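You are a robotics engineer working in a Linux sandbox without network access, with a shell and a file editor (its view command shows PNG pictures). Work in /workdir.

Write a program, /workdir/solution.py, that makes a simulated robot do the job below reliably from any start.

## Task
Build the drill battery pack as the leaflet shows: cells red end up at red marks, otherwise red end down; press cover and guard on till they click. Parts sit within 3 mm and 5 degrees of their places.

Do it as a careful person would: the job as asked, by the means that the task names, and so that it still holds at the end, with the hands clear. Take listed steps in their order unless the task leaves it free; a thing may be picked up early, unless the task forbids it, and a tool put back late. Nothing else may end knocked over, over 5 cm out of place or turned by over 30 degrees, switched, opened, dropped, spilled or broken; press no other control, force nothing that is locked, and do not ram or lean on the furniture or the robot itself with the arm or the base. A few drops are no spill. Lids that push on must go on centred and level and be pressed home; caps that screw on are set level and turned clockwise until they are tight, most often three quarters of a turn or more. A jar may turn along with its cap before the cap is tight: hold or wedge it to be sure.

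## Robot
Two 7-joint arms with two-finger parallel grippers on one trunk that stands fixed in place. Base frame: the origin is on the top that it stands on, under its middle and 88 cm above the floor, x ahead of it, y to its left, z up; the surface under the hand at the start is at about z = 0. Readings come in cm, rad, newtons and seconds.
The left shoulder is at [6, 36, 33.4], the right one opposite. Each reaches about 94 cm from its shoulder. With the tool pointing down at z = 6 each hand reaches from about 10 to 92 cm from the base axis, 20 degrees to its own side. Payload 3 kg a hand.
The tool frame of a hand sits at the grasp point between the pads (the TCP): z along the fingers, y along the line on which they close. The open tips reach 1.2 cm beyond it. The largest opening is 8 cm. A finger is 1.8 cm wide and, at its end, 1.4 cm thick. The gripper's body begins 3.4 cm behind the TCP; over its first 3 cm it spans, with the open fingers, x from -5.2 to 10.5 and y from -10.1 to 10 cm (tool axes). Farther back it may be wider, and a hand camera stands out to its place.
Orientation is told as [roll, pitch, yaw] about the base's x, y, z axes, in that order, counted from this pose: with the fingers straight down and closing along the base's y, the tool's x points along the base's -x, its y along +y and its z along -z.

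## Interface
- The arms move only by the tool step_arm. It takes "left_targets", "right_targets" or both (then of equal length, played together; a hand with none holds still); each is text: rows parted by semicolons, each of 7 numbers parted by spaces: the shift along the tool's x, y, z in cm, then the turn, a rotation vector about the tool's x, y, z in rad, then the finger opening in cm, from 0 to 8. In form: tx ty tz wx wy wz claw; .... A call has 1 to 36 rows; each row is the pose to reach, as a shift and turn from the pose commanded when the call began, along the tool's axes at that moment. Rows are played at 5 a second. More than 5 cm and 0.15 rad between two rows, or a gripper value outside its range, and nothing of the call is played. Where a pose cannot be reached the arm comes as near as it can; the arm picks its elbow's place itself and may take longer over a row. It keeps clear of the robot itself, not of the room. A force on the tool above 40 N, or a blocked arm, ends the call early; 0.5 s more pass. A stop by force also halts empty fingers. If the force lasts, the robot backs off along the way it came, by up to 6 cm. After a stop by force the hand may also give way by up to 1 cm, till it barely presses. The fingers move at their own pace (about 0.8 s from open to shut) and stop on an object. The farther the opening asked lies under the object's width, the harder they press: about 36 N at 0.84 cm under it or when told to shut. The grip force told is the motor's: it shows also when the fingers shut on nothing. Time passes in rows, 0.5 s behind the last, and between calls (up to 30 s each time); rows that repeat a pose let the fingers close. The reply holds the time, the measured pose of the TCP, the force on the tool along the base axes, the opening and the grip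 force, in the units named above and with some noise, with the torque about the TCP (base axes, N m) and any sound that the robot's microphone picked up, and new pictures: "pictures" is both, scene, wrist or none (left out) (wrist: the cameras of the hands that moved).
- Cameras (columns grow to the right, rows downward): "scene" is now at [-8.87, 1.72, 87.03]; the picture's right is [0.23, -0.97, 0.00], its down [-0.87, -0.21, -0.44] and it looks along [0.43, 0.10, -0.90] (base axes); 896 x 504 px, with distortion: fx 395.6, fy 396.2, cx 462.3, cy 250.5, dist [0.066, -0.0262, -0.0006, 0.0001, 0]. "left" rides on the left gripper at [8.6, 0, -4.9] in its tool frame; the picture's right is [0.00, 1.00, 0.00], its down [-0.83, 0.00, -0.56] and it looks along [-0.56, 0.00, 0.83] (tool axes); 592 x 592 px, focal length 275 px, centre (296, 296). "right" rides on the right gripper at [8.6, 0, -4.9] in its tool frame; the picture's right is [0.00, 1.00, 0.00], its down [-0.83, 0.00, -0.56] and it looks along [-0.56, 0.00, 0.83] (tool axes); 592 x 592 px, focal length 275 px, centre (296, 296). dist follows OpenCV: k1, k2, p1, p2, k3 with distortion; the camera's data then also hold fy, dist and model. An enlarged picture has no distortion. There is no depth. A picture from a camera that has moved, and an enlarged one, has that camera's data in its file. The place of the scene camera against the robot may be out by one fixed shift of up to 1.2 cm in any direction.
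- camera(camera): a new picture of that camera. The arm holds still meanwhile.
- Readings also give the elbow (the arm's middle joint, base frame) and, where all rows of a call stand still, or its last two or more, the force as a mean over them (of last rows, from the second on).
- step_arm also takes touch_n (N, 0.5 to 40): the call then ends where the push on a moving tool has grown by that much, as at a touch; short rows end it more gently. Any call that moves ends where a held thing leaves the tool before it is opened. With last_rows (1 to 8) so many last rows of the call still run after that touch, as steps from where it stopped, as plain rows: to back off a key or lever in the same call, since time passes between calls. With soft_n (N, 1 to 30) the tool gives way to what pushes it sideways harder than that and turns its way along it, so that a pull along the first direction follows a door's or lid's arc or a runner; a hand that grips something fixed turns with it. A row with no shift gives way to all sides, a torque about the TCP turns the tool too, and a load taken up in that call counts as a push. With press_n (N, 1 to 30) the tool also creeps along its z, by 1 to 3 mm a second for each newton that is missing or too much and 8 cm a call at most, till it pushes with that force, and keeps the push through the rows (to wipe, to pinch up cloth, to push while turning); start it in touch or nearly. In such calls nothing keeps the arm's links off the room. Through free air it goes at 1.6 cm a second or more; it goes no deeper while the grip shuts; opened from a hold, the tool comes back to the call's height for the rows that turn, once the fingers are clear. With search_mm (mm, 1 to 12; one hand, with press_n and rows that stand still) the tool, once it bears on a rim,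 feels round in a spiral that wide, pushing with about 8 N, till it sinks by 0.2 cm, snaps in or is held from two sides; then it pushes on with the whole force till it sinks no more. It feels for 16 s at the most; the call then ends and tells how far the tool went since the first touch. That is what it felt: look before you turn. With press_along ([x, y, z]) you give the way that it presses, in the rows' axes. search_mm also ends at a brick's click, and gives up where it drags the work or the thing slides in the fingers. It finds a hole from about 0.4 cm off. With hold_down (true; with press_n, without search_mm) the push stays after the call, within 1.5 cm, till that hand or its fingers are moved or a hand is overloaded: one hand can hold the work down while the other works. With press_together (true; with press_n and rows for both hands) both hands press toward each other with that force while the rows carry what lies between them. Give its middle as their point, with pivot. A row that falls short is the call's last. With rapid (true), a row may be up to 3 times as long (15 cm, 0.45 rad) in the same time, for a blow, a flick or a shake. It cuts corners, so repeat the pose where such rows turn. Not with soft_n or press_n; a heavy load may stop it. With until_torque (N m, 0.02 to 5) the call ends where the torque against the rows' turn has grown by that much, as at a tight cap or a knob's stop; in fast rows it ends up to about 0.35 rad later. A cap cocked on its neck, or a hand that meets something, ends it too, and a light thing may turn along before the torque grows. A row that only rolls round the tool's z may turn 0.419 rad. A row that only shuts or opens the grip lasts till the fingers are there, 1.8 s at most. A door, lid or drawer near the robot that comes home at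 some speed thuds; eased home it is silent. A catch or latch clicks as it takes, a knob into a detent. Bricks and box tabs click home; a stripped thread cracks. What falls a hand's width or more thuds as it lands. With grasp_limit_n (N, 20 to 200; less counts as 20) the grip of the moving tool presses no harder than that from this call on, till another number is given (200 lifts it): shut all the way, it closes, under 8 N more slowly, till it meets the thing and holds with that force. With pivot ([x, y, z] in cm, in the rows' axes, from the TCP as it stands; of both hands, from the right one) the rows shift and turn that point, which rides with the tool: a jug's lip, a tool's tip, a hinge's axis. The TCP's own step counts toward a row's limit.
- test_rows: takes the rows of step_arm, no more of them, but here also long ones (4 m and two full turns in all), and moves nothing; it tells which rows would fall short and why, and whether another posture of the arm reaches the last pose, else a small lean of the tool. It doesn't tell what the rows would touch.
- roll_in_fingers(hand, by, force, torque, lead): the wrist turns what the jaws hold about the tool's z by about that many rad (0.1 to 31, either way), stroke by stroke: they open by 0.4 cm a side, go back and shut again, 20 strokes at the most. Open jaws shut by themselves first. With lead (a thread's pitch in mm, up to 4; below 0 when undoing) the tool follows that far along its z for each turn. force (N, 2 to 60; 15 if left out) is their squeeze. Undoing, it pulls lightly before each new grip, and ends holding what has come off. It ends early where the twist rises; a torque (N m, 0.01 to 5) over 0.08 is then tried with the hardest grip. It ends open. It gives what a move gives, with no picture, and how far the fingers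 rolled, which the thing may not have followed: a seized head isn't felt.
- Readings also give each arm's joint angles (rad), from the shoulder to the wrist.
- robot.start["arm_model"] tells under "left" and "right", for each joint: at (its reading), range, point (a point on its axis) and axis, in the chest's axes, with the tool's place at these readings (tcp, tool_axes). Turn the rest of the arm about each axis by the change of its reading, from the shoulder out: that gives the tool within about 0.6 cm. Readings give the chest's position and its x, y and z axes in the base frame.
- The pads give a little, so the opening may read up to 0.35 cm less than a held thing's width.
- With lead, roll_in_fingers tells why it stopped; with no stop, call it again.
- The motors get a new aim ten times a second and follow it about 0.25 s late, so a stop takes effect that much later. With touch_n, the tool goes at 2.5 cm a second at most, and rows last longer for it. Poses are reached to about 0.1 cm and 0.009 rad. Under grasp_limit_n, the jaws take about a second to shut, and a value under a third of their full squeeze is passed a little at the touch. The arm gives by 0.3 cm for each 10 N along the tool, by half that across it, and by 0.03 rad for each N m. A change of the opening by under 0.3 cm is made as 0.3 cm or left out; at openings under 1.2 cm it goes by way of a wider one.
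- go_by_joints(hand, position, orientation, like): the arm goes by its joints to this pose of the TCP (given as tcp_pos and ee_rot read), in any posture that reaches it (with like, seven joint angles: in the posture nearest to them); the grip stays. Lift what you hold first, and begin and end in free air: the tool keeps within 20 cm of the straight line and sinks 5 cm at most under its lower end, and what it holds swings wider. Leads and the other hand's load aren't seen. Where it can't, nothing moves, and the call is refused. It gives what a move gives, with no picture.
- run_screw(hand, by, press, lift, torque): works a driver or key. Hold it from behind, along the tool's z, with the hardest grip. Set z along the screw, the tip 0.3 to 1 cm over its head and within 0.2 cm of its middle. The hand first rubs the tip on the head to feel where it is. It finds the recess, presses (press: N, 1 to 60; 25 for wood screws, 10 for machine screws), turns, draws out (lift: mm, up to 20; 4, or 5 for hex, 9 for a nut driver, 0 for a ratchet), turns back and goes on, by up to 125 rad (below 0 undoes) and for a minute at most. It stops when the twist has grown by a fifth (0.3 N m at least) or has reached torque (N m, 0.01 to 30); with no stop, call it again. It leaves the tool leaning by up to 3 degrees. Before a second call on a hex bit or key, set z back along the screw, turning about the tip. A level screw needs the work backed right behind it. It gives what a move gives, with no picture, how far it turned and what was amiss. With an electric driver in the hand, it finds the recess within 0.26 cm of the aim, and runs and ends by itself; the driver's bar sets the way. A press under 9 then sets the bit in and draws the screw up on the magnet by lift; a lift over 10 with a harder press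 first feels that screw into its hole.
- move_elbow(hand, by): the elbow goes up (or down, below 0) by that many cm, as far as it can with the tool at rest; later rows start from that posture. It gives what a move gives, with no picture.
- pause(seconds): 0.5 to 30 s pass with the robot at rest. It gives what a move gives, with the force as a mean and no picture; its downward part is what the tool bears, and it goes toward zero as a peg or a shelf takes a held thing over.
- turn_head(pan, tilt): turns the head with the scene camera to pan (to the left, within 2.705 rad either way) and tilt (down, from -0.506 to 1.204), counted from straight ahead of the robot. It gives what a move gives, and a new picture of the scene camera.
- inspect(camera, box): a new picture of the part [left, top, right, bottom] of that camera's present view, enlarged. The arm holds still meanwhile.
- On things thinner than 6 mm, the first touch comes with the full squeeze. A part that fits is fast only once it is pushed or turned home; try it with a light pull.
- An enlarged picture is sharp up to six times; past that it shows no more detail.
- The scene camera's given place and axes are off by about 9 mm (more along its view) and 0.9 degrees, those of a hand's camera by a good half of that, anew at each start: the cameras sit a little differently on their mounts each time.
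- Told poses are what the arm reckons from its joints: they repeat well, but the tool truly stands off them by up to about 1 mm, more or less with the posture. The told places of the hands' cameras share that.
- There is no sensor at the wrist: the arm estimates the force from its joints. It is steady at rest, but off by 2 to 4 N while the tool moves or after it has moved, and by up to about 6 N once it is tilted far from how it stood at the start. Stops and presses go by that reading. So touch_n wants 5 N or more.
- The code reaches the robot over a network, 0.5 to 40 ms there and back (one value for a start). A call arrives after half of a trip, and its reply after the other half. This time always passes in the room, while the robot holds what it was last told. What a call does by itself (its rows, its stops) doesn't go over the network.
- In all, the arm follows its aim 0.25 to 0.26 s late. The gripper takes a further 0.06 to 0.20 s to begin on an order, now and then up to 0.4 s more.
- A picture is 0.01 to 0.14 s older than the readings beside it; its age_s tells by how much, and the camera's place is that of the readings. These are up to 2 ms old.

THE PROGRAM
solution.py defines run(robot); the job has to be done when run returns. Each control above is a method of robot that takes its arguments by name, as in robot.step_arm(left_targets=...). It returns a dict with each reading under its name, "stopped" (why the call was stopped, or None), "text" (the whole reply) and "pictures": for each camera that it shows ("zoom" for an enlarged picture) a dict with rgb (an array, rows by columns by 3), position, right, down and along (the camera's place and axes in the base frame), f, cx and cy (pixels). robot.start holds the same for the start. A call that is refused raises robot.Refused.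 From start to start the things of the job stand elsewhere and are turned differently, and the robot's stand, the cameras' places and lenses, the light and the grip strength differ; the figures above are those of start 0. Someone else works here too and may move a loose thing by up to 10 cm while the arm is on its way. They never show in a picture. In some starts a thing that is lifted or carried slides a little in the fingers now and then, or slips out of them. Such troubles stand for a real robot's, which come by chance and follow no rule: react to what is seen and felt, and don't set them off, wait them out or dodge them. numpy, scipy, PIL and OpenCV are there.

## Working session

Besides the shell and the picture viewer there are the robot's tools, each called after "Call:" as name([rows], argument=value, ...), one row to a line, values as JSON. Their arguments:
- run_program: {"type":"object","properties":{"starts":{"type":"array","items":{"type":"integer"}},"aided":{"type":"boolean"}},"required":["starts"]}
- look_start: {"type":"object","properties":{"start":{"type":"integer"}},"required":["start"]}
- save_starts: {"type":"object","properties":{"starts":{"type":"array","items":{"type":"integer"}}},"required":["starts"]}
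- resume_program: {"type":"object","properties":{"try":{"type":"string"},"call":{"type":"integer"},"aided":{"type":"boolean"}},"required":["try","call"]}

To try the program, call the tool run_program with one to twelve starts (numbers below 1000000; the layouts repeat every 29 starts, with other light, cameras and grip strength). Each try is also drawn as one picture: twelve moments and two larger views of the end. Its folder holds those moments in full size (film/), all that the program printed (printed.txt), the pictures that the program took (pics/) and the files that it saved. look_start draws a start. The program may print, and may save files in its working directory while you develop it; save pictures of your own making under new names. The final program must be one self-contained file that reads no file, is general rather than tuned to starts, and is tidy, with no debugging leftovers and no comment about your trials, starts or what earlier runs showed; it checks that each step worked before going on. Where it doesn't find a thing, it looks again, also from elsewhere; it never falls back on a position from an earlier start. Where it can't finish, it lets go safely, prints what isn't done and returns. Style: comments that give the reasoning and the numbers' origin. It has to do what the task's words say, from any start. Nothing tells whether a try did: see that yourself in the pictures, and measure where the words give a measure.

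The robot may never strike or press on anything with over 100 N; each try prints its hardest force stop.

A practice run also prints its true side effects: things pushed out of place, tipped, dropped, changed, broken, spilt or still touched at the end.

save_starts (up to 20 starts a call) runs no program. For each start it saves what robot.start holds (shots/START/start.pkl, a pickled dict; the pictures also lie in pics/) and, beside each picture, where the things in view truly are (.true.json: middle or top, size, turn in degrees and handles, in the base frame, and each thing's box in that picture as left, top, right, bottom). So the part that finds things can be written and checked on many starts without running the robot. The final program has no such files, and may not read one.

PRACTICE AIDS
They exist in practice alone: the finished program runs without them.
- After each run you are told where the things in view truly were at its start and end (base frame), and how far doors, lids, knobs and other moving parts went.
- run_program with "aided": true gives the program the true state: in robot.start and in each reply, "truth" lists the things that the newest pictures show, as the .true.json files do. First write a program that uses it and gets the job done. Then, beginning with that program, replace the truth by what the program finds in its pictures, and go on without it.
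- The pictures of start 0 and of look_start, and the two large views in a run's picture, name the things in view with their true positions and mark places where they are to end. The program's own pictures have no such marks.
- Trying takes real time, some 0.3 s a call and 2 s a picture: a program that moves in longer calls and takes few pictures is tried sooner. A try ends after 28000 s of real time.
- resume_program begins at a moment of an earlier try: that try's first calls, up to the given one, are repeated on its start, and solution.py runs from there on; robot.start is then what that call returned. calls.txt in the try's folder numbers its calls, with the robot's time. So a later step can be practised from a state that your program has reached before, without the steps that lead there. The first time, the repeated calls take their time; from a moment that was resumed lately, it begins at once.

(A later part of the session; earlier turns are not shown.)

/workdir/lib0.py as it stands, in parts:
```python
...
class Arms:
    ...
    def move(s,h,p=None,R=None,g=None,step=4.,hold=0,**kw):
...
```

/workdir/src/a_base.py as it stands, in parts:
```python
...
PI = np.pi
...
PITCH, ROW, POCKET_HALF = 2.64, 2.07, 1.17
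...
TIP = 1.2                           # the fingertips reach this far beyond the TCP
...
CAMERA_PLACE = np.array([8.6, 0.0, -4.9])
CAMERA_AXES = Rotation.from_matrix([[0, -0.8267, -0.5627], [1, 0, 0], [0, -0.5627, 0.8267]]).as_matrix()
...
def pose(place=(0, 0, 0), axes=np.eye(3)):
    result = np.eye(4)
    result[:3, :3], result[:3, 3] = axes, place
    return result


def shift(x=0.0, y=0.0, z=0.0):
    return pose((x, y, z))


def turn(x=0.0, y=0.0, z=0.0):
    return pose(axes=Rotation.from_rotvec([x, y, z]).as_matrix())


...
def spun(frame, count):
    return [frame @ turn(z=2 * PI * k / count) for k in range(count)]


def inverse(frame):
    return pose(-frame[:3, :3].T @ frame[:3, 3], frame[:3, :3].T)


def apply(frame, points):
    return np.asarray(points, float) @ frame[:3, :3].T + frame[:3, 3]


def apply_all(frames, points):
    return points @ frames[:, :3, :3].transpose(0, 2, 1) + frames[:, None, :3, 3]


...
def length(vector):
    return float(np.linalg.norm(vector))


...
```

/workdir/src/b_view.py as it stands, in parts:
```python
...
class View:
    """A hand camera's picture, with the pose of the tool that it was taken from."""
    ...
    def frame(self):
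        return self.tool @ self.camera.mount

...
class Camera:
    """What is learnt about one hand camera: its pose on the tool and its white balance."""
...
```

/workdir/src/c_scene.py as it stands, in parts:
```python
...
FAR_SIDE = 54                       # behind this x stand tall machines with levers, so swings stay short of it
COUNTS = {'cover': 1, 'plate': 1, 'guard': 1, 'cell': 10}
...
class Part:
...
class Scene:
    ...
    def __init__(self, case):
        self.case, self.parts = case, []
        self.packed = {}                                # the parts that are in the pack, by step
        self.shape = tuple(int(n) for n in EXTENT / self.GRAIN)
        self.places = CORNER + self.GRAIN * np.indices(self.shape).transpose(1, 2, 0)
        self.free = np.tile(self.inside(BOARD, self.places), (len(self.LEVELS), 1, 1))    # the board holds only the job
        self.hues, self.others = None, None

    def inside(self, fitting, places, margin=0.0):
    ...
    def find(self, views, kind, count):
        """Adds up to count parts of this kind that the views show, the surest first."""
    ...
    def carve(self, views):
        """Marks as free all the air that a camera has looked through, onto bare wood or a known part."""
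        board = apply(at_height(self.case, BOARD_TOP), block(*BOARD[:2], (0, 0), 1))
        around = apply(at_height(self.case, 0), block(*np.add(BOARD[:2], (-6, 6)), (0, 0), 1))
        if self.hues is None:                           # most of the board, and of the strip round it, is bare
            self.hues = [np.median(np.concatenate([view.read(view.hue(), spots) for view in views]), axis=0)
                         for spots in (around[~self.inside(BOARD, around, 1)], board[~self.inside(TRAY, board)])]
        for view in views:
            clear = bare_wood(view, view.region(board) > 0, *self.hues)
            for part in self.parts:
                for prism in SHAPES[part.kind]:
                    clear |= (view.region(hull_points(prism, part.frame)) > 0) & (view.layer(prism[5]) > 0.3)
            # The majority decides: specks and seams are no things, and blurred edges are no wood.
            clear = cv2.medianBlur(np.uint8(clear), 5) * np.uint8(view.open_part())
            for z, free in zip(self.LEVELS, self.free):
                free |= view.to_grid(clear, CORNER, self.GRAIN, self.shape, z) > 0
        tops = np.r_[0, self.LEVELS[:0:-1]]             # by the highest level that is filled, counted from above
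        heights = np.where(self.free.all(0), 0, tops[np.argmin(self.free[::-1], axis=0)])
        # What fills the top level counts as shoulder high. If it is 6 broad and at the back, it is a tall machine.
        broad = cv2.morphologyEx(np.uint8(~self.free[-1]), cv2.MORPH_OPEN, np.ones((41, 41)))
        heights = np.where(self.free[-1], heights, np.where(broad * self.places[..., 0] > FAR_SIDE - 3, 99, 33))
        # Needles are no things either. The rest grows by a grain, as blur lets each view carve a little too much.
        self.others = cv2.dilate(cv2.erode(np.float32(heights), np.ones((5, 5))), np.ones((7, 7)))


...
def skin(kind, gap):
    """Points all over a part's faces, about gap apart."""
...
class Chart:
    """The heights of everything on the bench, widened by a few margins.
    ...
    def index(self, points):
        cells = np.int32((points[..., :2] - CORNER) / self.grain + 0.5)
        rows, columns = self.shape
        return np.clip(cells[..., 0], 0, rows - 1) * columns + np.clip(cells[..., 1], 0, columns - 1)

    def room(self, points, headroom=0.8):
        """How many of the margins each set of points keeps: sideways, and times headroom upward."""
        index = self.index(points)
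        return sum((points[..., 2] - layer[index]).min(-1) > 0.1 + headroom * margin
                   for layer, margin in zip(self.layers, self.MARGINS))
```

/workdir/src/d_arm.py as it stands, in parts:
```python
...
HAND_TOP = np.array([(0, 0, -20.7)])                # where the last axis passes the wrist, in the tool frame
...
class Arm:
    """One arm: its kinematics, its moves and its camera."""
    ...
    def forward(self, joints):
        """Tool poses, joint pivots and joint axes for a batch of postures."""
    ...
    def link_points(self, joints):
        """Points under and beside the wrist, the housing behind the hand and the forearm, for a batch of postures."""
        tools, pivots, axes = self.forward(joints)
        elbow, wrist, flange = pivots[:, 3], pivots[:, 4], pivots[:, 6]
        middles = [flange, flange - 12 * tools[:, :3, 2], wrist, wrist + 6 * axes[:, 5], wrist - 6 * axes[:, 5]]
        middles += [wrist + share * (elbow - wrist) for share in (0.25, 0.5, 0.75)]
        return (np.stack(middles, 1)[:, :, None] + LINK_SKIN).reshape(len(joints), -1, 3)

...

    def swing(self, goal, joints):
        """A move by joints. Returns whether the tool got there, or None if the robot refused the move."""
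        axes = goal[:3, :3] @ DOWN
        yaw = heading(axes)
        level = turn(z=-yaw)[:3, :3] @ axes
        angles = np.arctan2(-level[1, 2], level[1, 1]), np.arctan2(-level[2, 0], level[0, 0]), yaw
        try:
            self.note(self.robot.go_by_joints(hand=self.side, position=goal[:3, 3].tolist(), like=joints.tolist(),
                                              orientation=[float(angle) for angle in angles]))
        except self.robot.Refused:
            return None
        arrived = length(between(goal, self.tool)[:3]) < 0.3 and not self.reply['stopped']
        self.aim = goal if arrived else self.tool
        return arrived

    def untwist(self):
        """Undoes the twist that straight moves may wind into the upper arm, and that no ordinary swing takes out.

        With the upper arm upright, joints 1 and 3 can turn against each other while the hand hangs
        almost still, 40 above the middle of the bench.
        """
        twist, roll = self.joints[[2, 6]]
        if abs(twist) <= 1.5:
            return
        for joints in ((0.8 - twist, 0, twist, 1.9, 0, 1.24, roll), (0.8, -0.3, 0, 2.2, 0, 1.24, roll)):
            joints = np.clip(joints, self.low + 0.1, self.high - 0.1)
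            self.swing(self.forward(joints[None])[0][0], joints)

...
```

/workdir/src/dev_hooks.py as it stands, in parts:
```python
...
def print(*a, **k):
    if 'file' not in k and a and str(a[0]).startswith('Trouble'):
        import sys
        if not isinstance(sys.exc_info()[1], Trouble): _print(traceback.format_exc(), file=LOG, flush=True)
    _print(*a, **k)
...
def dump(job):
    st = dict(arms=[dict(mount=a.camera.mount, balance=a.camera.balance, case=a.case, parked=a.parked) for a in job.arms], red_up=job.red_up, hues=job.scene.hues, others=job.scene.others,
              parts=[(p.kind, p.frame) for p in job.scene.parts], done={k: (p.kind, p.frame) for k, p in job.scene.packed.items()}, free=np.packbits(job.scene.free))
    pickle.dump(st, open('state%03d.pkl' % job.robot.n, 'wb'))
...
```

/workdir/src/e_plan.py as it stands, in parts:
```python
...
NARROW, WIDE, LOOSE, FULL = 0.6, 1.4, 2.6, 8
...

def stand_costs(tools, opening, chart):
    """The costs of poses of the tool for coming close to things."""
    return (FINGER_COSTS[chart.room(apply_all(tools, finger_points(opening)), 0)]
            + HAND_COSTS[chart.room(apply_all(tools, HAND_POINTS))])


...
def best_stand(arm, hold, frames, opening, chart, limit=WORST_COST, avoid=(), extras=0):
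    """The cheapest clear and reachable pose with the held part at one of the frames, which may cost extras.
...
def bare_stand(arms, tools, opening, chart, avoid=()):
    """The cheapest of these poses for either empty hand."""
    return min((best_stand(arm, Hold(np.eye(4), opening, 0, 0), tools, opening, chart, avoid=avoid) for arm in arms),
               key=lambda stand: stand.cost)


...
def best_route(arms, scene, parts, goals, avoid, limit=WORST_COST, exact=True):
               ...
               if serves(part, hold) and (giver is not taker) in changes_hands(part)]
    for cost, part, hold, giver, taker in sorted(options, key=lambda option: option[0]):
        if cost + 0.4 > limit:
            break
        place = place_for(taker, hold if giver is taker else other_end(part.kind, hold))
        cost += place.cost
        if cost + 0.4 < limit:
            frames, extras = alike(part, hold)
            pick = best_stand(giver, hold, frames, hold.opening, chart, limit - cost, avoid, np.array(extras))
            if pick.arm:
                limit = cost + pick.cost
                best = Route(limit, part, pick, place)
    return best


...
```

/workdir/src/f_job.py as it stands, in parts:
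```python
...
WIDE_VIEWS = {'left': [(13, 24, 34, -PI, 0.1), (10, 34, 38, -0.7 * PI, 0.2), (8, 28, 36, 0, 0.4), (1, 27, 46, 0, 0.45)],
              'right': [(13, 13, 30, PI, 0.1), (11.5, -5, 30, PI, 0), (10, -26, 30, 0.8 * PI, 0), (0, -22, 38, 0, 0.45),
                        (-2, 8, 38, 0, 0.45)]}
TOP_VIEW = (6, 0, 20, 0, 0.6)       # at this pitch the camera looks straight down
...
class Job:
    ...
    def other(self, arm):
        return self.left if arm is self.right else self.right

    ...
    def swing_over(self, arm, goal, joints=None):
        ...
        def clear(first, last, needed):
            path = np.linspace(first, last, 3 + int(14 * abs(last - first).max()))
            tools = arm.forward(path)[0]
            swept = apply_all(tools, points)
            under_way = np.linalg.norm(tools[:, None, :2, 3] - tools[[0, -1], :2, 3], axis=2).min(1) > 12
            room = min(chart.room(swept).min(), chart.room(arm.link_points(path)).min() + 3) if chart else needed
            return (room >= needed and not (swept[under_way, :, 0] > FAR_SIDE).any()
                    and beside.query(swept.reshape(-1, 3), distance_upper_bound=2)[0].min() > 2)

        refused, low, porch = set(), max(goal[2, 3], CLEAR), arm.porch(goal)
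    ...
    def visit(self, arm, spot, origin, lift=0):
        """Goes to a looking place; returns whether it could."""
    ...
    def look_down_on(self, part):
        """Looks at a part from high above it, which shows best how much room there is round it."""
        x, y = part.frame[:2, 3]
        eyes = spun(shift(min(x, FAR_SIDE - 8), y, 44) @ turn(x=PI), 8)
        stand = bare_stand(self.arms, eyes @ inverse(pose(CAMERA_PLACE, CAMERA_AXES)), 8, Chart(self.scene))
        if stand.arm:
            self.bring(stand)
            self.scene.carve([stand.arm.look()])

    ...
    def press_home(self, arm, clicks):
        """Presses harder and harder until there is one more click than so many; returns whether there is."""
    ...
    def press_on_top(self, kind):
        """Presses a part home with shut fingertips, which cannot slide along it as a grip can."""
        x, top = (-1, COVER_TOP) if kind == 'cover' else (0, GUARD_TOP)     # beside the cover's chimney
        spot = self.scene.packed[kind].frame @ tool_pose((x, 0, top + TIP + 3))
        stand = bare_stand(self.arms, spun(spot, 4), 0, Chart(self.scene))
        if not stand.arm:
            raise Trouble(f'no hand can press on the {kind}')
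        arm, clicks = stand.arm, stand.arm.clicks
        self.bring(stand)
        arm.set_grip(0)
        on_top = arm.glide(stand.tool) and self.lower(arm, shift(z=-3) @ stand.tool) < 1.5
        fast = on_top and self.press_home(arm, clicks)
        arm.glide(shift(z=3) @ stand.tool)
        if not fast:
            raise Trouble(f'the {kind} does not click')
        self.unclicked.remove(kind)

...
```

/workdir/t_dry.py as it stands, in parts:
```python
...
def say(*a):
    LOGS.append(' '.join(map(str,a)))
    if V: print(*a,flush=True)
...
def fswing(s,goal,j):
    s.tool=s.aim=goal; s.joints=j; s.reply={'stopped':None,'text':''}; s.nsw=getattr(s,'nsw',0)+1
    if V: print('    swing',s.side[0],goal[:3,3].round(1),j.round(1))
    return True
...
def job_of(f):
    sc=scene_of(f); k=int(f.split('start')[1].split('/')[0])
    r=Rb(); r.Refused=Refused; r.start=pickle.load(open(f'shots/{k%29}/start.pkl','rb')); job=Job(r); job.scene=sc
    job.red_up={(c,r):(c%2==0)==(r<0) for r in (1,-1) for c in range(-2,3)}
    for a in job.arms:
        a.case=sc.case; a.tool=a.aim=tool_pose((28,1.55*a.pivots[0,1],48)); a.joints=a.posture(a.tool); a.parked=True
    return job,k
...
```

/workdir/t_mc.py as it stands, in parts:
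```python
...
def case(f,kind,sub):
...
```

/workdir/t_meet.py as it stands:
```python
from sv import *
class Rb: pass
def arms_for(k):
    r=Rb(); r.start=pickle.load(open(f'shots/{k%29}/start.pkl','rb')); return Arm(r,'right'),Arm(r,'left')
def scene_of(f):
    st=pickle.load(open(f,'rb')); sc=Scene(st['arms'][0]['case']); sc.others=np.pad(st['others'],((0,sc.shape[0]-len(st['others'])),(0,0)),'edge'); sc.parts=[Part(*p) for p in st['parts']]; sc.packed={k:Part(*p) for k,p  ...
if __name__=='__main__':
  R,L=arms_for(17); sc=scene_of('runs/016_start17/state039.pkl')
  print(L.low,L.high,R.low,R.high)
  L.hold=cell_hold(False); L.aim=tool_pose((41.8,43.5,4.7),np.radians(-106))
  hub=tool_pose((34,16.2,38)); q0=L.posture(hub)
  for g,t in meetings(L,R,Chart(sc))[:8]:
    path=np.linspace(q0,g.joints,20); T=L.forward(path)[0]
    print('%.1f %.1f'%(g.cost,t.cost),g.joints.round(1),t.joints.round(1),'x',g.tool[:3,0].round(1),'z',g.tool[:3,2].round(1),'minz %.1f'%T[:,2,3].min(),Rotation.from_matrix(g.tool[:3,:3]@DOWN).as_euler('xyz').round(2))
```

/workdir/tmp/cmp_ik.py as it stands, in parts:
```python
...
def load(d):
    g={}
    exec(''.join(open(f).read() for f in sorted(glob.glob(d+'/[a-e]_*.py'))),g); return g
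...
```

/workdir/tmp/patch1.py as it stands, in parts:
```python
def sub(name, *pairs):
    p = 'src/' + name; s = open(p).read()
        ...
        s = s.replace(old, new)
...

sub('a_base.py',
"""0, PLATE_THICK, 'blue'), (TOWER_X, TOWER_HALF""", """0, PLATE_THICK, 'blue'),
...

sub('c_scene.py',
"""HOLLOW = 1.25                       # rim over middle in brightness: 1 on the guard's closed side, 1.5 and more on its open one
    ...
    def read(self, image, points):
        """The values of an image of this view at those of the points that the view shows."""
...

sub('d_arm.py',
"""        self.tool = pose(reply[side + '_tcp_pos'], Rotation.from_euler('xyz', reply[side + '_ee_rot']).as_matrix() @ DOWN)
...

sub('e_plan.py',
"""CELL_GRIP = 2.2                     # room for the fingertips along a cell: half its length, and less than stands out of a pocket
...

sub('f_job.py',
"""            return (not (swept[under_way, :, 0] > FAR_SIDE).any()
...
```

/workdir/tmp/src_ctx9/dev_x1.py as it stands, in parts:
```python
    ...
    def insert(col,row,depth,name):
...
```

```bash
cd /workdir
cat > tmp/patch2.py <<'E'
exec(open('tmp/patch1.py').read().split("sub('a_base.py'")[0])
sub('c_scene.py',
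"""        self.hues, self.others = None, None
""", """        self.hues, self.others, self.tall = None, None, False
""",
"""        # What fills the top level counts as shoulder high. If it is 6 broad and at the back, it is a tall machine.
        broad = cv2.morphologyEx(np.uint8(~self.free[-1]), cv2.MORPH_OPEN, np.ones((41, 41)))
        heights = np.where(self.free[-1], heights, np.where(broad * self.places[..., 0] > FAR_SIDE - 3, 99, 33))
""", """        # What fills the top level counts as shoulder high. If it is 6 broad and at the back, it is a tall
        # machine, and stays one when later views pare it down.
        broad = cv2.morphologyEx(np.uint8(~self.free[-1]), cv2.MORPH_OPEN, np.ones((41, 41)))
        self.tall = self.tall | (broad * self.places[..., 0] > FAR_SIDE - 3)
        heights = np.where(self.free[-1], heights, np.where(self.tall, 99, 33))
""")
sub('d_arm.py',
"""    def swing(self, goal, joints):
        \"\"\"A move by joints. Returns whether the tool got there, or None if the robot refused the move.\"\"\"
""", """    def strays(self, path):
        \"\"\"Whether a path of postures sinks, bows out or tips a load more than the robot allows: 5, 20 and 0.1 rad.\"\"\"
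        tools = self.forward(path)[0]
        places, tilts = tools[:, :3, 3], np.arccos(np.clip(-tools[:, 2, 2], -1, 1))
        return (places[:, 2].min() < places[[0, -1], 2].min() - 4
                or np.linalg.norm(places - np.linspace(places[0], places[-1], len(path)), axis=1).max() > 19
                or bool(self.load) and tilts.max() > tilts[[0, -1]].max() + 0.08)

    def swing(self, goal, joints, splits=2):
        \"\"\"A move with all joints turning evenly. Returns whether the tool got there, or None if it was refused.

        For a path that strays, the robot would pick a detour that nobody has checked. So it goes in halves.
        \"\"\"
        path = np.linspace(self.joints, joints, 15)
        if self.strays(path):
            halfway = self.forward(path[7:8])[0][0], path[7]
            return self.swing(*halfway, splits - 1) and self.swing(goal, joints, splits - 1) if splits else None
""",
"""        twist, roll = self.joints[[2, 6]]
        if abs(twist) <= 1.5:
            return
        for joints in ((0.8 - twist, 0, twist, 1.9, 0, 1.24, roll), (0.8, -0.3, 0, 2.2, 0, 1.24, roll)):
            joints = np.clip(joints, self.low + 0.1, self.high - 0.1)
""", """        twist, roll = np.sign(self.joints[2]) * 1.7, self.joints[6]
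        if abs(self.joints[2]) <= 1.5:
            return
        for joints in ((0.8 - twist, 0, twist, 1.9, 0, 1.24, roll), (0.8, -0.3, 0, 2.2, 0, 1.24, roll)):
            joints = np.clip(joints, self.low + 0.1, self.high - 0.1)
""")
sub('e_plan.py',
"""def stand_costs(tools, opening, chart):""", """def catches_more(scene, part, hold, frames):
    \"\"\"For each of a part's frames, whether the closing fingers would catch a neighbour as well.\"\"\"
    near = [apply(other.frame, skin(other.kind, 0.8)) for other in scene.parts
            if other is not part and length(other.frame[:2, 3] - part.frame[:2, 3]) < 16]
    if hold.gap < LOOSE or not near:
        return False
    points = apply_all(hold.frame @ np.linalg.inv(frames), np.concatenate(near))
    return (abs(points) < (1, hold.opening / 2, TIP)).all(-1).any(-1)


def stand_costs(tools, opening, chart):""",
"""            pick = best_stand(giver, hold, frames, hold.opening, chart, limit - cost, avoid, np.array(extras))
""", """            extras = np.where(catches_more(scene, part, hold, frames), np.inf, extras)
            pick = best_stand(giver, hold, frames, hold.opening, chart, limit - cost, avoid, extras)
""")
sub('f_job.py',
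"""        eyes = spun(shift(min(x, FAR_SIDE - 8), y, 44) @ turn(x=PI), 8)
        stand = bare_stand(self.arms, eyes @ inverse(pose(CAMERA_PLACE, CAMERA_AXES)), 8, Chart(self.scene))
""", """        eyes = spun(shift(min(x, FAR_SIDE - 8), y, 44) @ turn(x=PI), 8)
        tools = eyes @ inverse(pose(CAMERA_PLACE, CAMERA_AXES))
        tools = tools[apply_all(tools, HAND_TOP)[:, 0, 0] < FAR_SIDE - 10]      # the wrist stays off the machines
        stand = bare_stand(self.arms, tools, 8, Chart(self.scene))
""",
"""        fast = on_top and self.press_home(arm, clicks)
""", """        fast = arm.clicks > clicks or on_top and self.press_home(arm, clicks)    # a light fit clicks at the touch
""")
E
python tmp/patch2.py && ./build.sh src/dev_hooks.py && cat sv.py | head -20 && cat t_why2.py | head -30 | cut -c1-220
```

```text
2175 solution.py
import pickle,glob,sys,time,os
exec(''.join(open(f).read() for f in sorted(glob.glob('/workdir/src/[a-e]_*.py'))))
from mont import mont
np.set_printoptions(precision=3,suppress=True,linewidth=200)
NOM=pose(CAMERA_PLACE,CAMERA_AXES)
def surveys():
    out={}
    for f in sorted(glob.glob('/workdir/runs/*/survey.pkl')):
        if int(f.split('/')[-2][:3])>=13: out[int(f.split('start')[-1].split('/')[0])]=f
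    return out
def load(k):
    d=pickle.load(open(surveys()[k],'rb')); out={}
    for side,e in d.items():
        cam=Camera(); cam.mount=e['mount']
        out[side]=dict(cam=cam,case=e['case'],**{n:[View(*v,cam) for v in e[n]] for n in ('cal','views','first')})
    return out
def draw(v,kind,frame,k=2,col=(0,255,255),im=None):
    if im is None: im=cv2.resize(v.raw,None,fx=k,fy=k,interpolation=cv2.INTER_CUBIC)
    for p,_,_ in outline_of(kind,apply(inverse(frame),v.frame[:3,3]),v.focal):
        for u in (v.project(apply(frame,p))+.5)*k:
# t_why2.py K x y : best options for the part near x,y, with the room of each piece of the hand
from t_plan import *
N=np.cumsum([0]+[len(block((-1.9, 1.9), (-10.1, 10.1), (-3.4, -3.4), 0.8))])
def pieces():
    P=HAND_POINTS; cam=(P[:,0]>3.3)&(P[:,2]>-10); box=(P[:,0]<-1.95)&(abs(P[:,1])<1.7)&(P[:,2]>-8.1)&(P[:,0]!=-2.4)&(P[:,0]!=-3.2); fl=P[:,2]<-10.1
    return dict(cam=P[cam],box=P[box],flange=P[fl],body=P[~cam&~box&~fl])
def why(sc,part,arms,top=14):
    ch=Chart(sc); rows=[]; PC=pieces()
    for h in holds(part):
        fr,ex=alike(part,h); tools=np.array(fr)@inverse(h.frame)
        f=ch.room(apply_all(tools,finger_points(h.opening)),0); R={n:ch.room(apply_all(tools,p)) for n,p in PC.items()}
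        for k in range(len(tools)):
            r=[int(R[n][k]) for n in PC]
            rows.append((h.cost+ex[k]+min(FINGER_COSTS[f[k]],20)+min(HAND_COSTS[min(r)],20)+10*sum(x==0 for x in r),h,tools[k],f[k],r,ex[k]))
    rows.sort(key=lambda r:r[0]); n=0
    for c,h,t,f,r,ex in rows[:400]:
        out=[]
        for a in arms:
            j=a.posture(t); out.append('%s crowd %.1f strain %s link %s'%(a.side[0],a.crowding(t[None])[0],None if j is None else round(float(a.strain(j[None])[0]),1),None if j is None else ch.room(a.link_points(j[None])
        if t[2,2]>0: continue
        print('%.1f hold %.1f+%.1f gap %.1f'%(c,h.cost,ex,h.gap),t[:3,3].round(1),'z',t[:3,2].round(2),'x',t[:3,0].round(1),'fing',f,dict(zip(PC,r)),' | '.join(out)); n+=1
        if n>=top: break
if __name__=='__main__':
    k=sys.argv[1]; sc=scene_of(f'tmp/st/start{k}/state.pkl' if k.isdigit() else k); x,y=map(float,sys.argv[2:4]); arms=arms_for(int(k if k.isdigit() else k.split('start')[1].split('/')[0]))
    part=min(sc.parts,key=lambda p:length(p.frame[:2,3]-(x,y)))
    if len(sys.argv)>4: sc.parts=[part]
    why(sc,part,arms)
```

```bash
cd /workdir && cat t_sv.py | cut -c1-250; cat > tmp/mk.py <<'E'
# mk.py statepkl viewspkl ncells out : state with parts found anew in the views; the first 10-ncells pockets filled
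import sys; sys.path.insert(0,'/workdir')
from t_meet import *
st=pickle.load(open(sys.argv[1],'rb')); sc=scene_of(sys.argv[1]); n=int(sys.argv[3])
views=[]
for pic,tool,op,mount,bal in pickle.load(open(sys.argv[2],'rb')):
    cam=Camera(); cam.mount,cam.balance=mount,bal; views.append(View(pic,tool,op,cam))
steps=[(c,r) for r in (1,-1) for c in range(-2,3)][:10-n]
st['done']={(c,r):('cell',sc.case@shift(c*PITCH,r*ROW,0.15)) for c,r in steps}
sc.packed={k:Part(*p) for k,p in st['done'].items()}; sc.parts=[]
for kind,count in COUNTS.items(): sc.find(views,kind,n if kind=='cell' else 1)
st['parts']=[(p.kind,p.frame) for p in sc.parts]; print([(p.kind,p.frame[:3,3].round(1),p.frame[:3,2].round(2)) for p in sc.parts])
os.makedirs(os.path.dirname(sys.argv[4]),exist_ok=True); pickle.dump(st,open(sys.argv[4],'wb'))
E
python tmp/mk.py runs/043_start310/state068.pkl runs/043_start310/views262.pkl 1 tmp/st/start310/state.pkl && time python t_dry.py -v tmp/st/start310/state.pkl | grep -v swing
```

```text
# replays surveys offline through Job.survey; saves tmp/st/start<K>/state.pkl
from t_cal2 import *
exec(open('/workdir/src/f_job.py').read())
_settle=Scene.settle; SH=[]
def settle(s,views,kind,guess):
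    r=_settle(s,views,kind,guess); SH.append((kind[:2],round(r[1],2))); return r
Scene.settle=settle
def replay(d):
    k=int(d.split('start')[1]); r=Rb(); r.start=pickle.load(open(f'shots/{k%29}/start.pkl','rb')); job=Job(r); vs=run_views(d); t0=time.time()
    first=[]
    for arm in job.arms:
        f=f'{d}/pics/000_{arm.side}.json'; p=json.load(open(f)); p['rgb']=np.array(Image.open(f[:-4]+'png').convert('RGB'))
        axes=Rotation.from_matrix(np.array([p['right'],p['down'],p['along']]).T).as_matrix()@CAMERA_AXES.T
        first.append(View(p,pose(p['position']-axes@CAMERA_PLACE,axes),8,arm.camera))
        def look(points=None,arm=arm):
            v=vs.pop(0); assert v.side==arm.side[0]; v.camera=arm.camera; return v
        arm.look=look
    job.visit=lambda *a:True; SH.clear()
    views=first+job.calibrate(job.left,0)+job.calibrate(job.right,0)
    job.scene=Scene(job.right.case); ok=job.find_parts(views,[])
    print(k,k%29,ok,[round((heading(a.case)+PI/2)*1e3,1) for a in job.arms],' '.join('%s%.2f'%(a if a!='ce' else '',b) for a,b in SH),'%.0fs'%(time.time()-t0),flush=True)
    st=dict(arms=[dict(mount=a.camera.mount, balance=a.camera.balance, case=a.case, parked=a.parked) for a in job.arms], red_up=job.red_up, hues=job.scene.hues, others=job.scene.others,
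              parts=[(p.kind, p.frame) for p in job.scene.parts], done={}, free=np.packbits(job.scene.free))
    os.makedirs(f'tmp/st/start{k}',exist_ok=True); pickle.dump(st,open(f'tmp/st/start{k}/state.pkl','wb'))
    return job,views
if __name__=='__main__':
    for d in sys.argv[1:]: replay(d)
[('cover', array([37.4, -9.2,  0.9]), array([-0., -0.,  1.])), ('plate', array([21.6, -9.7,  0.9]), array([ 0., -0.,  1.])), ('guard', array([44.8, 22.1,  1.5]), array([-0., -0., -1.])), ('cell', array([46.1, 24.8,  1.1]), array([ 1.  , -0.09, -0.  ]))]
 route 4.6 cell [46.1 31.8  1.1] left right
 route 2.2 plate [21.6 -9.7  0.9] left left
 route 0.9 cover [37.4 -9.2  0.9] right right
 route 10.6 guard [44.8 22.1  1.5] right left
 route 1.4 guard [26.2 -8.5  0.9] left left
tmp/st/start310/state.pkl 20 The pack is built. 61s hubs 7
real	1m2.290s
user	1m8.540s
sys	0m1.343s
```

```bash
cd /workdir && ls tmp/st | tr '\n' ' '; cat > tmp/dry2.py <<'E'
import sys; sys.path.insert(0,'/workdir')
src=open('/workdir/t_dry.py').read()
pre,post=src.split("if __name__=='__main__':")
exec(pre)
JOB={}
_so=Job.swing_over
def so(s,*a,**k): JOB['j']=s; return _so(s,*a,**k)
Job.swing_over=so
def fswing2(s,goal,j):
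    job=JOB['j']; path=np.linspace(s.joints,j,25); ch=Chart(job.scene,[a.load for a in job.arms]); lp=s.link_points(path); r=ch.room(lp)
    if r.min()<1:
        k=r.argmin(); idx=ch.index(lp[k]); d=lp[k][:,2]-ch.layers[0][idx]; b=d.argmin()
        say('   LINK',s.side[0],s.tool[:3,3].round(),goal[:3,3].round(),''.join(map(str,r)),'at',lp[k][b].round(),'h %.0f'%ch.layers[0][idx][b])
    if s.strays(np.linspace(s.joints,j,15)): say('   STRAY',s.side[0],s.tool[:3,3].round(),goal[:3,3].round(),bool(s.load))
    return fswing(s,goal,j)
Arm.swing=fswing2
exec("if True:"+post)
E
(timeout 560 python tmp/dry2.py $(ls -d runs/042_*/state0[3-5]?.pkl | awk -F/ '!s[$2]++' | head -6) > tmp/d1.txt 2>&1 &
timeout 560 python tmp/dry2.py $(ls -d runs/042_*/state0[3-5]?.pkl | awk -F/ '!s[$2]++' | tail -6) > tmp/d2.txt 2>&1; wait); cat tmp/d1.txt tmp/d2.txt | cut -c1-200
```

```text
start0 start113 start118 start119 start124 start136 start178 start179 start180 start185 start186 start189 start190 start191 start2 start206 start266 start287 start30 start310 start32 start34 start35 start36 start37 start38 start39 start40 start42 start43 start48 start49 start51 start52 start55 start56 start57 start60 start84 start89 runs/042_start261/state039.pkl 0 The pack is built. 133s hubs 11
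   STRAY l [46. 39. 16.] [36. 39. 30.] True
   STRAY l [39. 45. 22.] [26. 13. 22.] True
   LINK r [37. -7. 40.] [ 34. -16.  40.] 0000000000000000012233334 at [ 51. -29.  47.] h 99
   STRAY l [28. 56. 48.] [21. -6. 22.] False
runs/042_start265/state040.pkl 4 The pack is built. 109s hubs 7
   LINK r [34. 13. 30.] [ 34. -16.  38.] 5555555555544322331000000 at [ 52. -15.  54.] h 99
   LINK r [ 34. -16.  38.] [ 34. -16.  38.] 0000033445555555555555555 at [ 51. -18.  52.] h 99
runs/042_start266/state040.pkl 5 The pack is built. 71s hubs 12
   STRAY r [ 37. -12.  22.] [28. 10. 22.] True
runs/042_start267/state040.pkl 6 The pack is built. 37s hubs 6
   STRAY r [40. -9. 22.] [28. 10. 22.] True
runs/042_start268/state041.pkl 7 The pack is built. 39s hubs 6
   STRAY r [32. 24. 16.] [30.  0. 16.] True
runs/042_start270/state040.pkl 9 The pack is built. 43s hubs 5
   STRAY r [ 37. -12.  22.] [28. 10. 22.] True
   STRAY l [26. -8. 30.] [28. 56. 48.] False
runs/042_start271/state058.pkl 10 The pack is built. 56s hubs 12
   LINK r [ 34. -16.  40.] [ 28. -56.  48.] 5554223000024555555555555 at [ 51. -37.  62.] h 99
runs/042_start272/state040.pkl 11 The pack is built. 37s hubs 12
   STRAY r [39. 29. 16.] [30.  3. 16.] True
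   LINK r [ 34. -16.  38.] [35. -2. 32.] 5555555555555555555443202 at [ 54. -20.  40.] h 99
   LINK r [39. -7. 34.] [ 34. -16.  38.] 0000000000000000000000000 at [ 55. -24.  36.] h 99
   LINK r [ 34. -16.  38.] [ 28. -56.  48.] 0000000000345555555555555 at [ 51. -34.  41.] h 99
runs/042_start273/state040.pkl 12 The pack is built. 89s hubs 10
runs/042_start286/state039.pkl 25 The pack is built. 99s hubs 7
runs/042_start287/state058.pkl 26 The pack is built. 120s hubs 8
  TROUBLE the right hand has no clear way from [ 28.  -55.8  48. ] to [38.  -8.4 30. ] z[-0.  1. -0.] x[0. 0. 1.] [ 0.3 -0.3  0.1  2.7  2.   1.3  0.7]
   STRAY l [28. 56. 48.] [20. -8. 40.] False
runs/042_start288/state040.pkl 27 The pack is built. 121s hubs 5
   STRAY l [28. 56. 48.] [ 21. -10.  40.] False
```

View /workdir/start0/pics/000_scene.png

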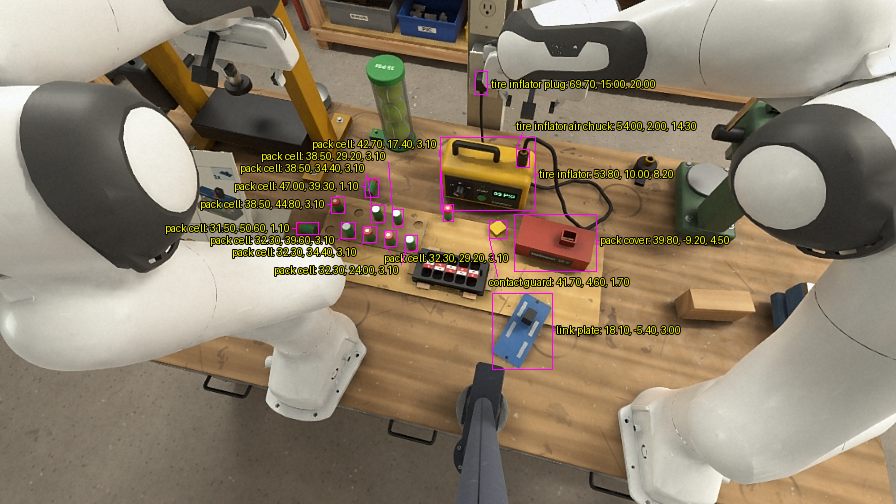

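```bash
cd /workdir && python tmp/hm_all.py runs/042_start272/state040.pkl runs/042_start265/state040.pkl runs/042_start261/state039.pkl; cat tmp/hm_all.py | cut -c1-250; grep -h -i 'arbor' shots/11/*.true.json shots/11/pics/*.true.json 2>/dev/null | head -5; python - <<'E'
import json,glob
for k in (0,4,11):
  for f in glob.glob(f'/workdir/shots/{k}/**/*scene*.true.json',recursive=True):
    d=json.load(open(f)); d=d if isinstance(d,list) else d.get('things',d)
    for t in d:
        if 'press' in str(t.get('name','')): print(k,{a:b for a,b in t.items() if a!='box'})
E
```

```text
import sys; sys.path.insert(0,'/workdir')
from t_why import *
ims=[]
for f in sys.argv[1:]:
    sc=scene_of(f); H=sc.others
    im=cv2.applyColorMap(np.uint8(np.clip(H/35,0,1)*255),cv2.COLORMAP_JET).copy(); im[H==0]=255
    for p in sc.parts+[Part('case',sc.case)]:
        for q in apply(p.frame,skin(p.kind,.3)):
            u=(q[:2]-CORNER)/sc.GRAIN; cv2.circle(im,(int(u[1]),int(u[0])),1,(0,0,0),-1)
    for x in range(10,75,10): cv2.line(im,(0,int((x-4)/.15)),(999,int((x-4)/.15)),(128,128,128),1)
    for y in range(-40,71,10): cv2.line(im,(int((y+46)/.15),0),(int((y+46)/.15),999),(128,128,128),1)
    ims.append(im[::-1,::-1])
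if len(ims)%2: ims.append(ims[-1]*0)
cv2.imwrite('tmp/a.png',np.vstack([np.hstack(ims[i:i+2]) for i in range(0,len(ims),2)]))
4 {'name': 'hydraulic press ram', 'centre': [57.0, 72.0, 26.8], 'moves': 'slides', 'axis': [0.0, 0.0, -1.0], 'now': 0.0, 'shut_open': [0.0, 7.0]}
11 {'name': 'hydraulic press ram', 'centre': [57.0, 67.0, 26.8], 'moves': 'slides', 'axis': [0.0, 0.0, -1.0], 'now': 0.0, 'shut_open': [0.0, 7.0]}
```

View /workdir/tmp/a.png

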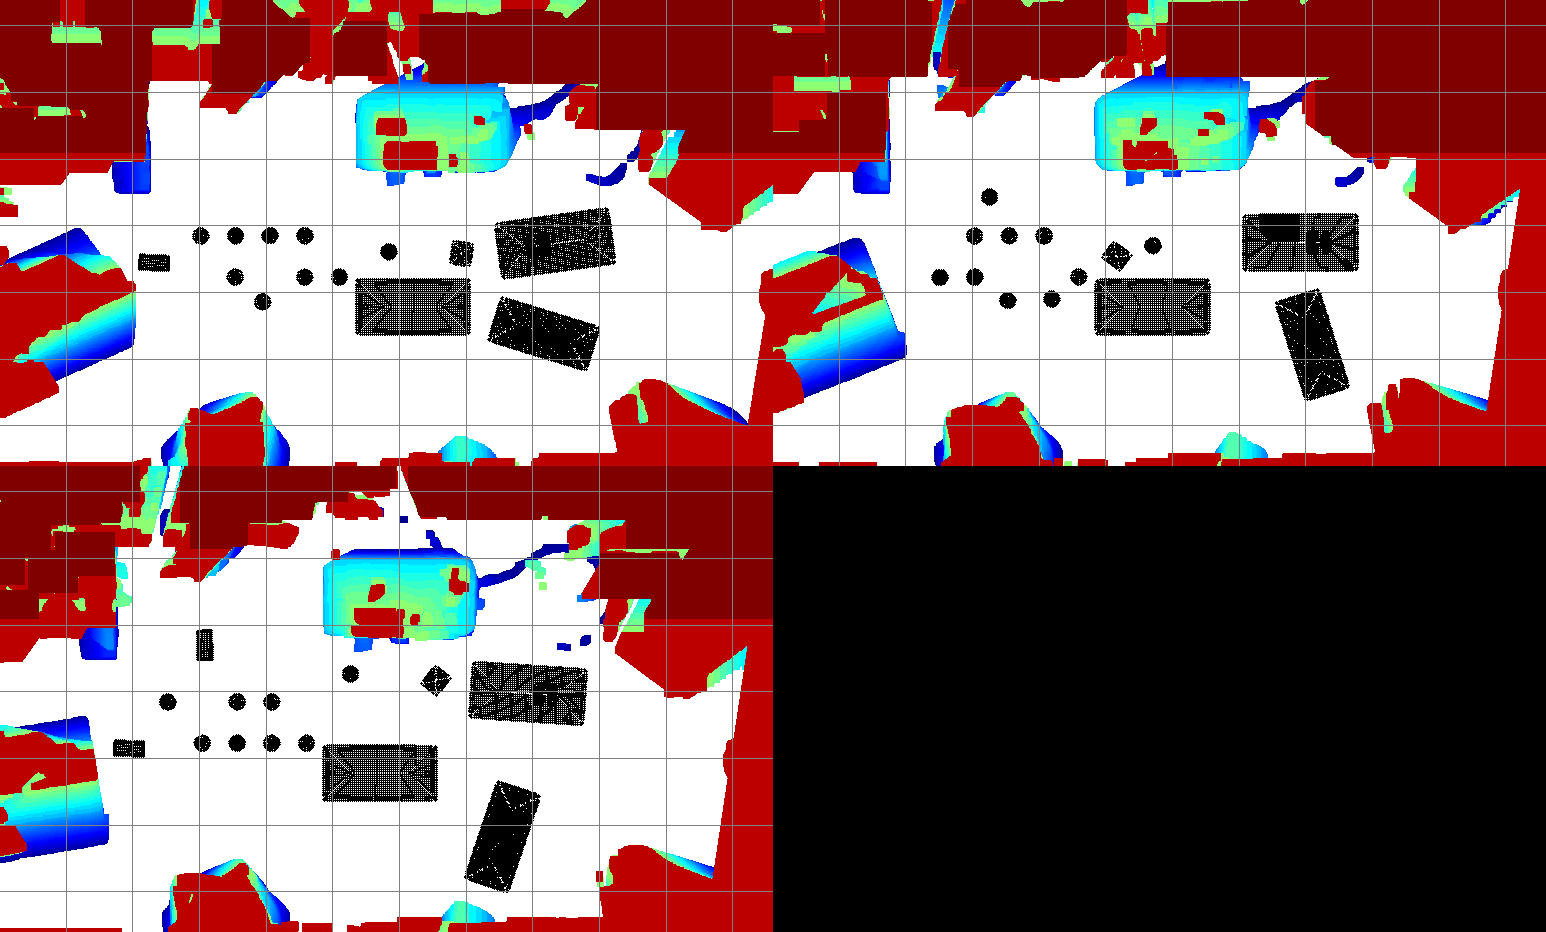

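```bash
cd /workdir && cat > tmp/patch3.py <<'E'
exec(open('tmp/patch1.py').read().split("sub('a_base.py'")[0])
sub('f_job.py',
"""            room = min(chart.room(swept).min(), chart.room(arm.link_points(path)).min() + 3) if chart else needed
            return (room >= needed and not (swept[under_way, :, 0] > FAR_SIDE).any()
                    and beside.query(swept.reshape(-1, 3), distance_upper_bound=2)[0].min() > 2)
""", """            if chart:                                   # the links may start too near to something, but must leave it
                links = chart.room(arm.link_points(path)) > 0
                if chart.room(swept).min() < needed or not links[links.argmax():].all():
                    return False
            return (not (swept[under_way, :, 0] > FAR_SIDE).any()
                    and beside.query(swept.reshape(-1, 3), distance_upper_bound=2)[0].min() > 2)
""")
E
cp src/f_job.py tmp/f_job_old.py; python tmp/patch3.py && ./build.sh src/dev_hooks.py && cat > tmp/dry3.py <<'E'
import sys; sys.path.insert(0,'/workdir')
src=open('/workdir/t_dry.py').read()
pre,post=src.split("if __name__=='__main__':")
exec(pre)
for f in sys.argv[1:]:
    job,k=job_of(f); out=[]
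    for lift in (0,4):
        for arm in job.arms:
            out.append(''.join(str(int(job.visit(arm,spot,arm.case[:2,3],lift))) for spot in WIDE_VIEWS[arm.side]))
    out.append(str(job.visit(job.right,TOP_VIEW,job.right.case[:2,3])))
    n=0
    for p in job.scene.parts[:3]+[Part('cell',shift(x,y,1.1)) for x,y in ((46,50),(52,50),(47,-22),(58,-24),(15,25),(20,-20))]:
        a=sum(getattr(x,'nsw',0) for x in job.arms)
        try: job.look_down_on(p); out.append('+' if sum(getattr(x,'nsw',0) for x in job.arms)>a else '-')
        except Trouble: out.append('T')
    print(k%29,' '.join(out),flush=True)
E
S=$(ls -d runs/042_*/state0[3-5]?.pkl | awk -F/ '!s[$2]++'); (timeout 560 python tmp/dry3.py $(echo "$S" | head -6) > tmp/d1.txt 2>&1 & timeout 560 python tmp/dry3.py $(echo "$S" | tail -6) > tmp/d2.txt 2>&1; wait); cat tmp/d1.txt tmp/d2.txt | cut -c1-200
```

```text
2178 solution.py
0 11111 1111 11111 1111 True + + + + + + + + +
4 11111 1111 11111 1111 True + + + + + + + + +
5 11111 1111 11111 1111 True + + + + + + + + +
6 11111 1111 11111 1111 True + + + + + + + + +
7 11111 1111 11111 1111 True + + + + + + + + +
9 11111 1111 11111 1111 True + + + + + + + + +
10 11111 1111 11111 1111 True + + + + + + + + +
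11 11111 1111 11111 1111 True + + + + + + + + +
12 11111 1111 11111 1111 True + + + + + + + + +
25 11111 1111 11111 1111 True + + + + + + + + +
26 11111 1111 11111 1111 True + + + + + + + + +
27 11111 1111 11111 1111 True + + + + + + + + +
```

```bash
cd /workdir && python - <<'E' > tmp/states.txt
import glob,re
best={}
for f in sorted(glob.glob('runs/03[89]_*/state0[3-7]?.pkl')+glob.glob('runs/04[123]_*/state0[3-7]?.pkl'),reverse=True):
    k=int(f.split('start')[1].split('/')[0])%29
    if k not in best or best[k].split('/')[1]==f.split('/')[1]: best[k]=f
import os
for k in range(29):
    if k in best: print(best[k])
    else:
        c=[d for d in glob.glob('tmp/st/start*') if int(d.split('start')[1])%29==k]
        if c: print(c[0]+'/state.pkl')
E
wc -l tmp/states.txt; (python tmp/dry2.py $(awk 'NR%2==0' tmp/states.txt) > tmp/d1.txt 2>&1 & python tmp/dry2.py $(awk 'NR%2==1' tmp/states.txt) > tmp/d2.txt 2>&1; wait); cat tmp/d1.txt tmp/d2.txt | grep -v STRAY | cut -c1-200
```

```text
29 tmp/states.txt
Still running in the background as job /tmp/bash_jobs.1000/010288ef2152 (pid 17449).
```

```bash
cd /workdir && sleep 200; cat tmp/d1.txt tmp/d2.txt | grep -v STRAY | cut -c1-200
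```

```text
runs/041_start233/state040.pkl 1 The pack is built. 50s hubs 9
runs/041_start235/state053.pkl 3 The pack is built. 26s hubs 8
runs/042_start266/state040.pkl 5 The pack is built. 57s hubs 12
   LINK l [39. 45. 16.] [26. 13. 16.] 0245555555555555555555555 at [30. 55. 33.] h 33
runs/042_start268/state041.pkl 7 The pack is built. 39s hubs 6
   LINK l [39. 35. 16.] [26.  3. 16.] 0134555555555555555555555 at [33. 46. 33.] h 33
runs/042_start270/state040.pkl 9 The pack is built. 38s hubs 5
runs/042_start272/state040.pkl 11 The pack is built. 31s hubs 12
   LINK r [ 34. -16.  38.] [35. -2. 32.] 5555555555555555555443202 at [ 54. -20.  40.] h 99
   LINK r [39. -7. 40.] [ 34. -16.  40.] 0000000034555555555555555 at [ 55. -24.  42.] h 99
runs/041_start245/state039.pkl 13 The pack is built. 120s hubs 9
  TROUBLE the right hand has no clear way from [ 28.  -55.8  48. ] to [37.5 -6.5 36. ] z[-0.42  0.77 -0.48] x[-0.46 -0.64 -0.62] [ 0.7 -0.4 -0.1  2.5  1.1  1.3 -1.2]
runs/043_start305/state040.pkl 15 The pack is built. 106s hubs 8
   LINK l [34. 16. 38.] [45. -4. 40.] 0000000000145555555555555 at [ 2. 15. 25.] h 33
  TROUBLE the left hand has no clear way from [30.4  1.  29.5] to [28.  55.8 48. ] z[ 0.  0. -1.] x[-1.  0.  0.] None
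  TROUBLE the left hand has no clear way from [38.3  2.8 40.7] to [28.  55.8 48. ] z[ 0.  0. -1.] x[-1.  0.  0.] None
   LINK l [21. -6. 16.] [28. 10. 16.] 0023344455555555555555555 at [ 5.  4. 31.] h 33
runs/043_start307/state039.pkl 17 The pack is built. 104s hubs 9
   LINK l [20. -7. 16.] [28. 10. 16.] 0001234444555555555555555 at [ 6.  5. 30.] h 33
runs/043_start309/state056.pkl 19 The pack is built. 130s hubs 10
  TROUBLE the right hand has no clear way from [ 28.  -55.8  48. ] to [37.5 -6.5 36. ] z[-0.42  0.77 -0.48] x[-0.46 -0.64 -0.62] [ 0.7 -0.4 -0.1  2.5  1.1  1.3 -1.2]
runs/043_start311/state041.pkl 21 The pack is built. 70s hubs 8
runs/043_start313/state040.pkl 23 The pack is built. 121s hubs 7
runs/042_start286/state039.pkl 25 The pack is built. 93s hubs 7
   LINK l [37. 49. 16.] [26.  8. 16.] 0345555555555555555555555 at [31. 54. 33.] h 33
runs/042_start288/state040.pkl 27 The pack is built. 137s hubs 5
   LINK l [39. 45. 16.] [34.  2. 32.] 0344555555555555555555555 at [31. 56. 33.] h 33
runs/042_start261/state039.pkl 0 The pack is built. 117s hubs 11
   LINK r [37. -7. 40.] [ 34. -16.  40.] 0000000000000000012233334 at [ 51. -29.  47.] h 99
runs/041_start234/state070.pkl 2 The pack is built. 68s hubs 7
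runs/042_start265/state040.pkl 4 The pack is built. 101s hubs 7
runs/042_start267/state040.pkl 6 The pack is built. 33s hubs 6
runs/041_start240/state065.pkl 8 The pack is built. 26s hubs 7
  TROUBLE the right hand has no clear way from [ 28.  -55.8  48. ] to [38.  -8.4 30. ] z[-0.  1. -0.] x[0. 0. 1.] [ 0.3 -0.3  0.1  2.7  2.   1.3  0.7]
runs/042_start271/state058.pkl 10 The pack is built. 58s hubs 12
   LINK l [42. 36. 16.] [26.  3. 16.] 0044555555555555555555555 at [30. 46. 32.] h 33
runs/042_start273/state040.pkl 12 The pack is built. 83s hubs 10
runs/043_start304/state039.pkl 14 The pack is built. 139s hubs 8
   LINK l [35. 49. 16.] [26. 13. 16.] 0345555555555555555555555 at [30. 56. 33.] h 33
runs/043_start306/state040.pkl 16 The pack is built. 27s hubs 6
runs/043_start308/state040.pkl 18 The pack is built. 49s hubs 5
runs/043_start310/state068.pkl 20 The pack is built. 114s hubs 10
  TROUBLE the right hand has no clear way from [ 28.  -55.8  48. ] to [38.  -8.4 30. ] z[-0.  1. -0.] x[0. 0. 1.] [ 0.3 -0.3  0.1  2.7  2.   1.3  0.7]
runs/043_start312/state039.pkl 22 The pack is built. 97s hubs 5
runs/043_start314/state040.pkl 24 The pack is built. 85s hubs 6
runs/042_start287/state058.pkl 26 The pack is built. 104s hubs 8
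  TROUBLE the right hand has no clear way from [ 28.  -55.8  48. ] to [38.  -8.4 30. ] z[-0.  1. -0.] x[0. 0. 1.] [ 0.3 -0.3  0.1  2.7  2.   1.3  0.7]
   LINK l [20. -8. 16.] [28. 10. 16.] 0011344555555555555555555 at [ 4. -3. 33.] h 33
runs/041_start260/state039.pkl 28 The pack is built. 127s hubs 7
```

```bash
cd /workdir && timeout 500 python tmp/dry2.py -v runs/043_start305/state040.pkl > tmp/d1.txt; grep -B9 -A12 -m1 'TROUBLE' tmp/d1.txt | cut -c1-170
```

```text
    swing r [ 34.  -16.2  38. ] [ 0.9 -0.7 -0.2  2.6 -0.2  1.3 -0.8]
    swing r [ 28.  -55.8  48. ] [-0.7 -0.8 -0.   2.4 -0.   1.6 -0.7]
    swing l [45.2 41.6 30. ] [ 0.1 -0.4 -0.2  2.6 -0.2  1.  -0. ]
    swing l [37.4  1.  29.5] [ 1.1 -0.1  0.2  2.7 -1.9  1.4  1.6]
    swing r [38.  -7.4 40. ] [ 0.6 -0.6 -0.1  2.7  1.2  0.9 -0.3]
   LINK l [34. 16. 38.] [45. -4. 40.] 0000000000145555555555555 at [ 2. 15. 25.] h 33
   STRAY l [34. 16. 38.] [45. -4. 40.] False
    swing l [45.1 -4.2 39.7] [-0.9  0.   1.7  1.9  0.   1.2 -1.2]
    swing l [38.3  2.8 40.7] [ 0.8 -0.3  0.   2.2  0.   1.2 -1.2]
  TROUBLE the left hand has no clear way from [30.4  1.  29.5] to [28.  55.8 48. ] z[ 0.  0. -1.] x[-1.  0.  0.] None
  TROUBLE the left hand has no clear way from [38.3  2.8 40.7] to [28.  55.8 48. ] z[ 0.  0. -1.] x[-1.  0.  0.] None
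    swing l [28.  55.8 48. ] [-0.7 -0.8 -0.   2.4 -0.   1.6 -0.7]
    swing r [36.6  9.5 16. ] [ 0.9  0.3  0.   2.2 -0.   0.7  1.5]
 route 1.7 cell [36.6  9.5  3. ] left left
    swing r [ 34.  -16.2  38. ] [ 0.8 -0.7 -0.2  2.6 -0.1  1.3  1.2]
    swing r [ 28.  -55.8  48. ] [-0.7 -0.8 -0.   2.4 -0.   1.6 -0.7]
    swing l [36.6  9.5 30. ] [ 1.  -0.4 -0.2  2.5 -0.3  1.1 -1.1]
    swing l [25.8  7.7 16. ] [ 1.3 -0.2 -0.3  2.7 -0.3  0.8 -0.4]
    swing l [28.  55.8 48. ] [-0.7 -0.8 -0.   2.4 -0.   1.6 -0.7]
    swing r [ 34.  -16.2  38. ] [-0.3 -0.9  0.7  2.5  0.5  1.4  0.1]
    swing r [33.9 13.  30. ] [ 1.   0.3 -0.1  1.8  0.5  1.5  0.8]
 route 7.8 guard [22.8 27.6  0.9] right right
```

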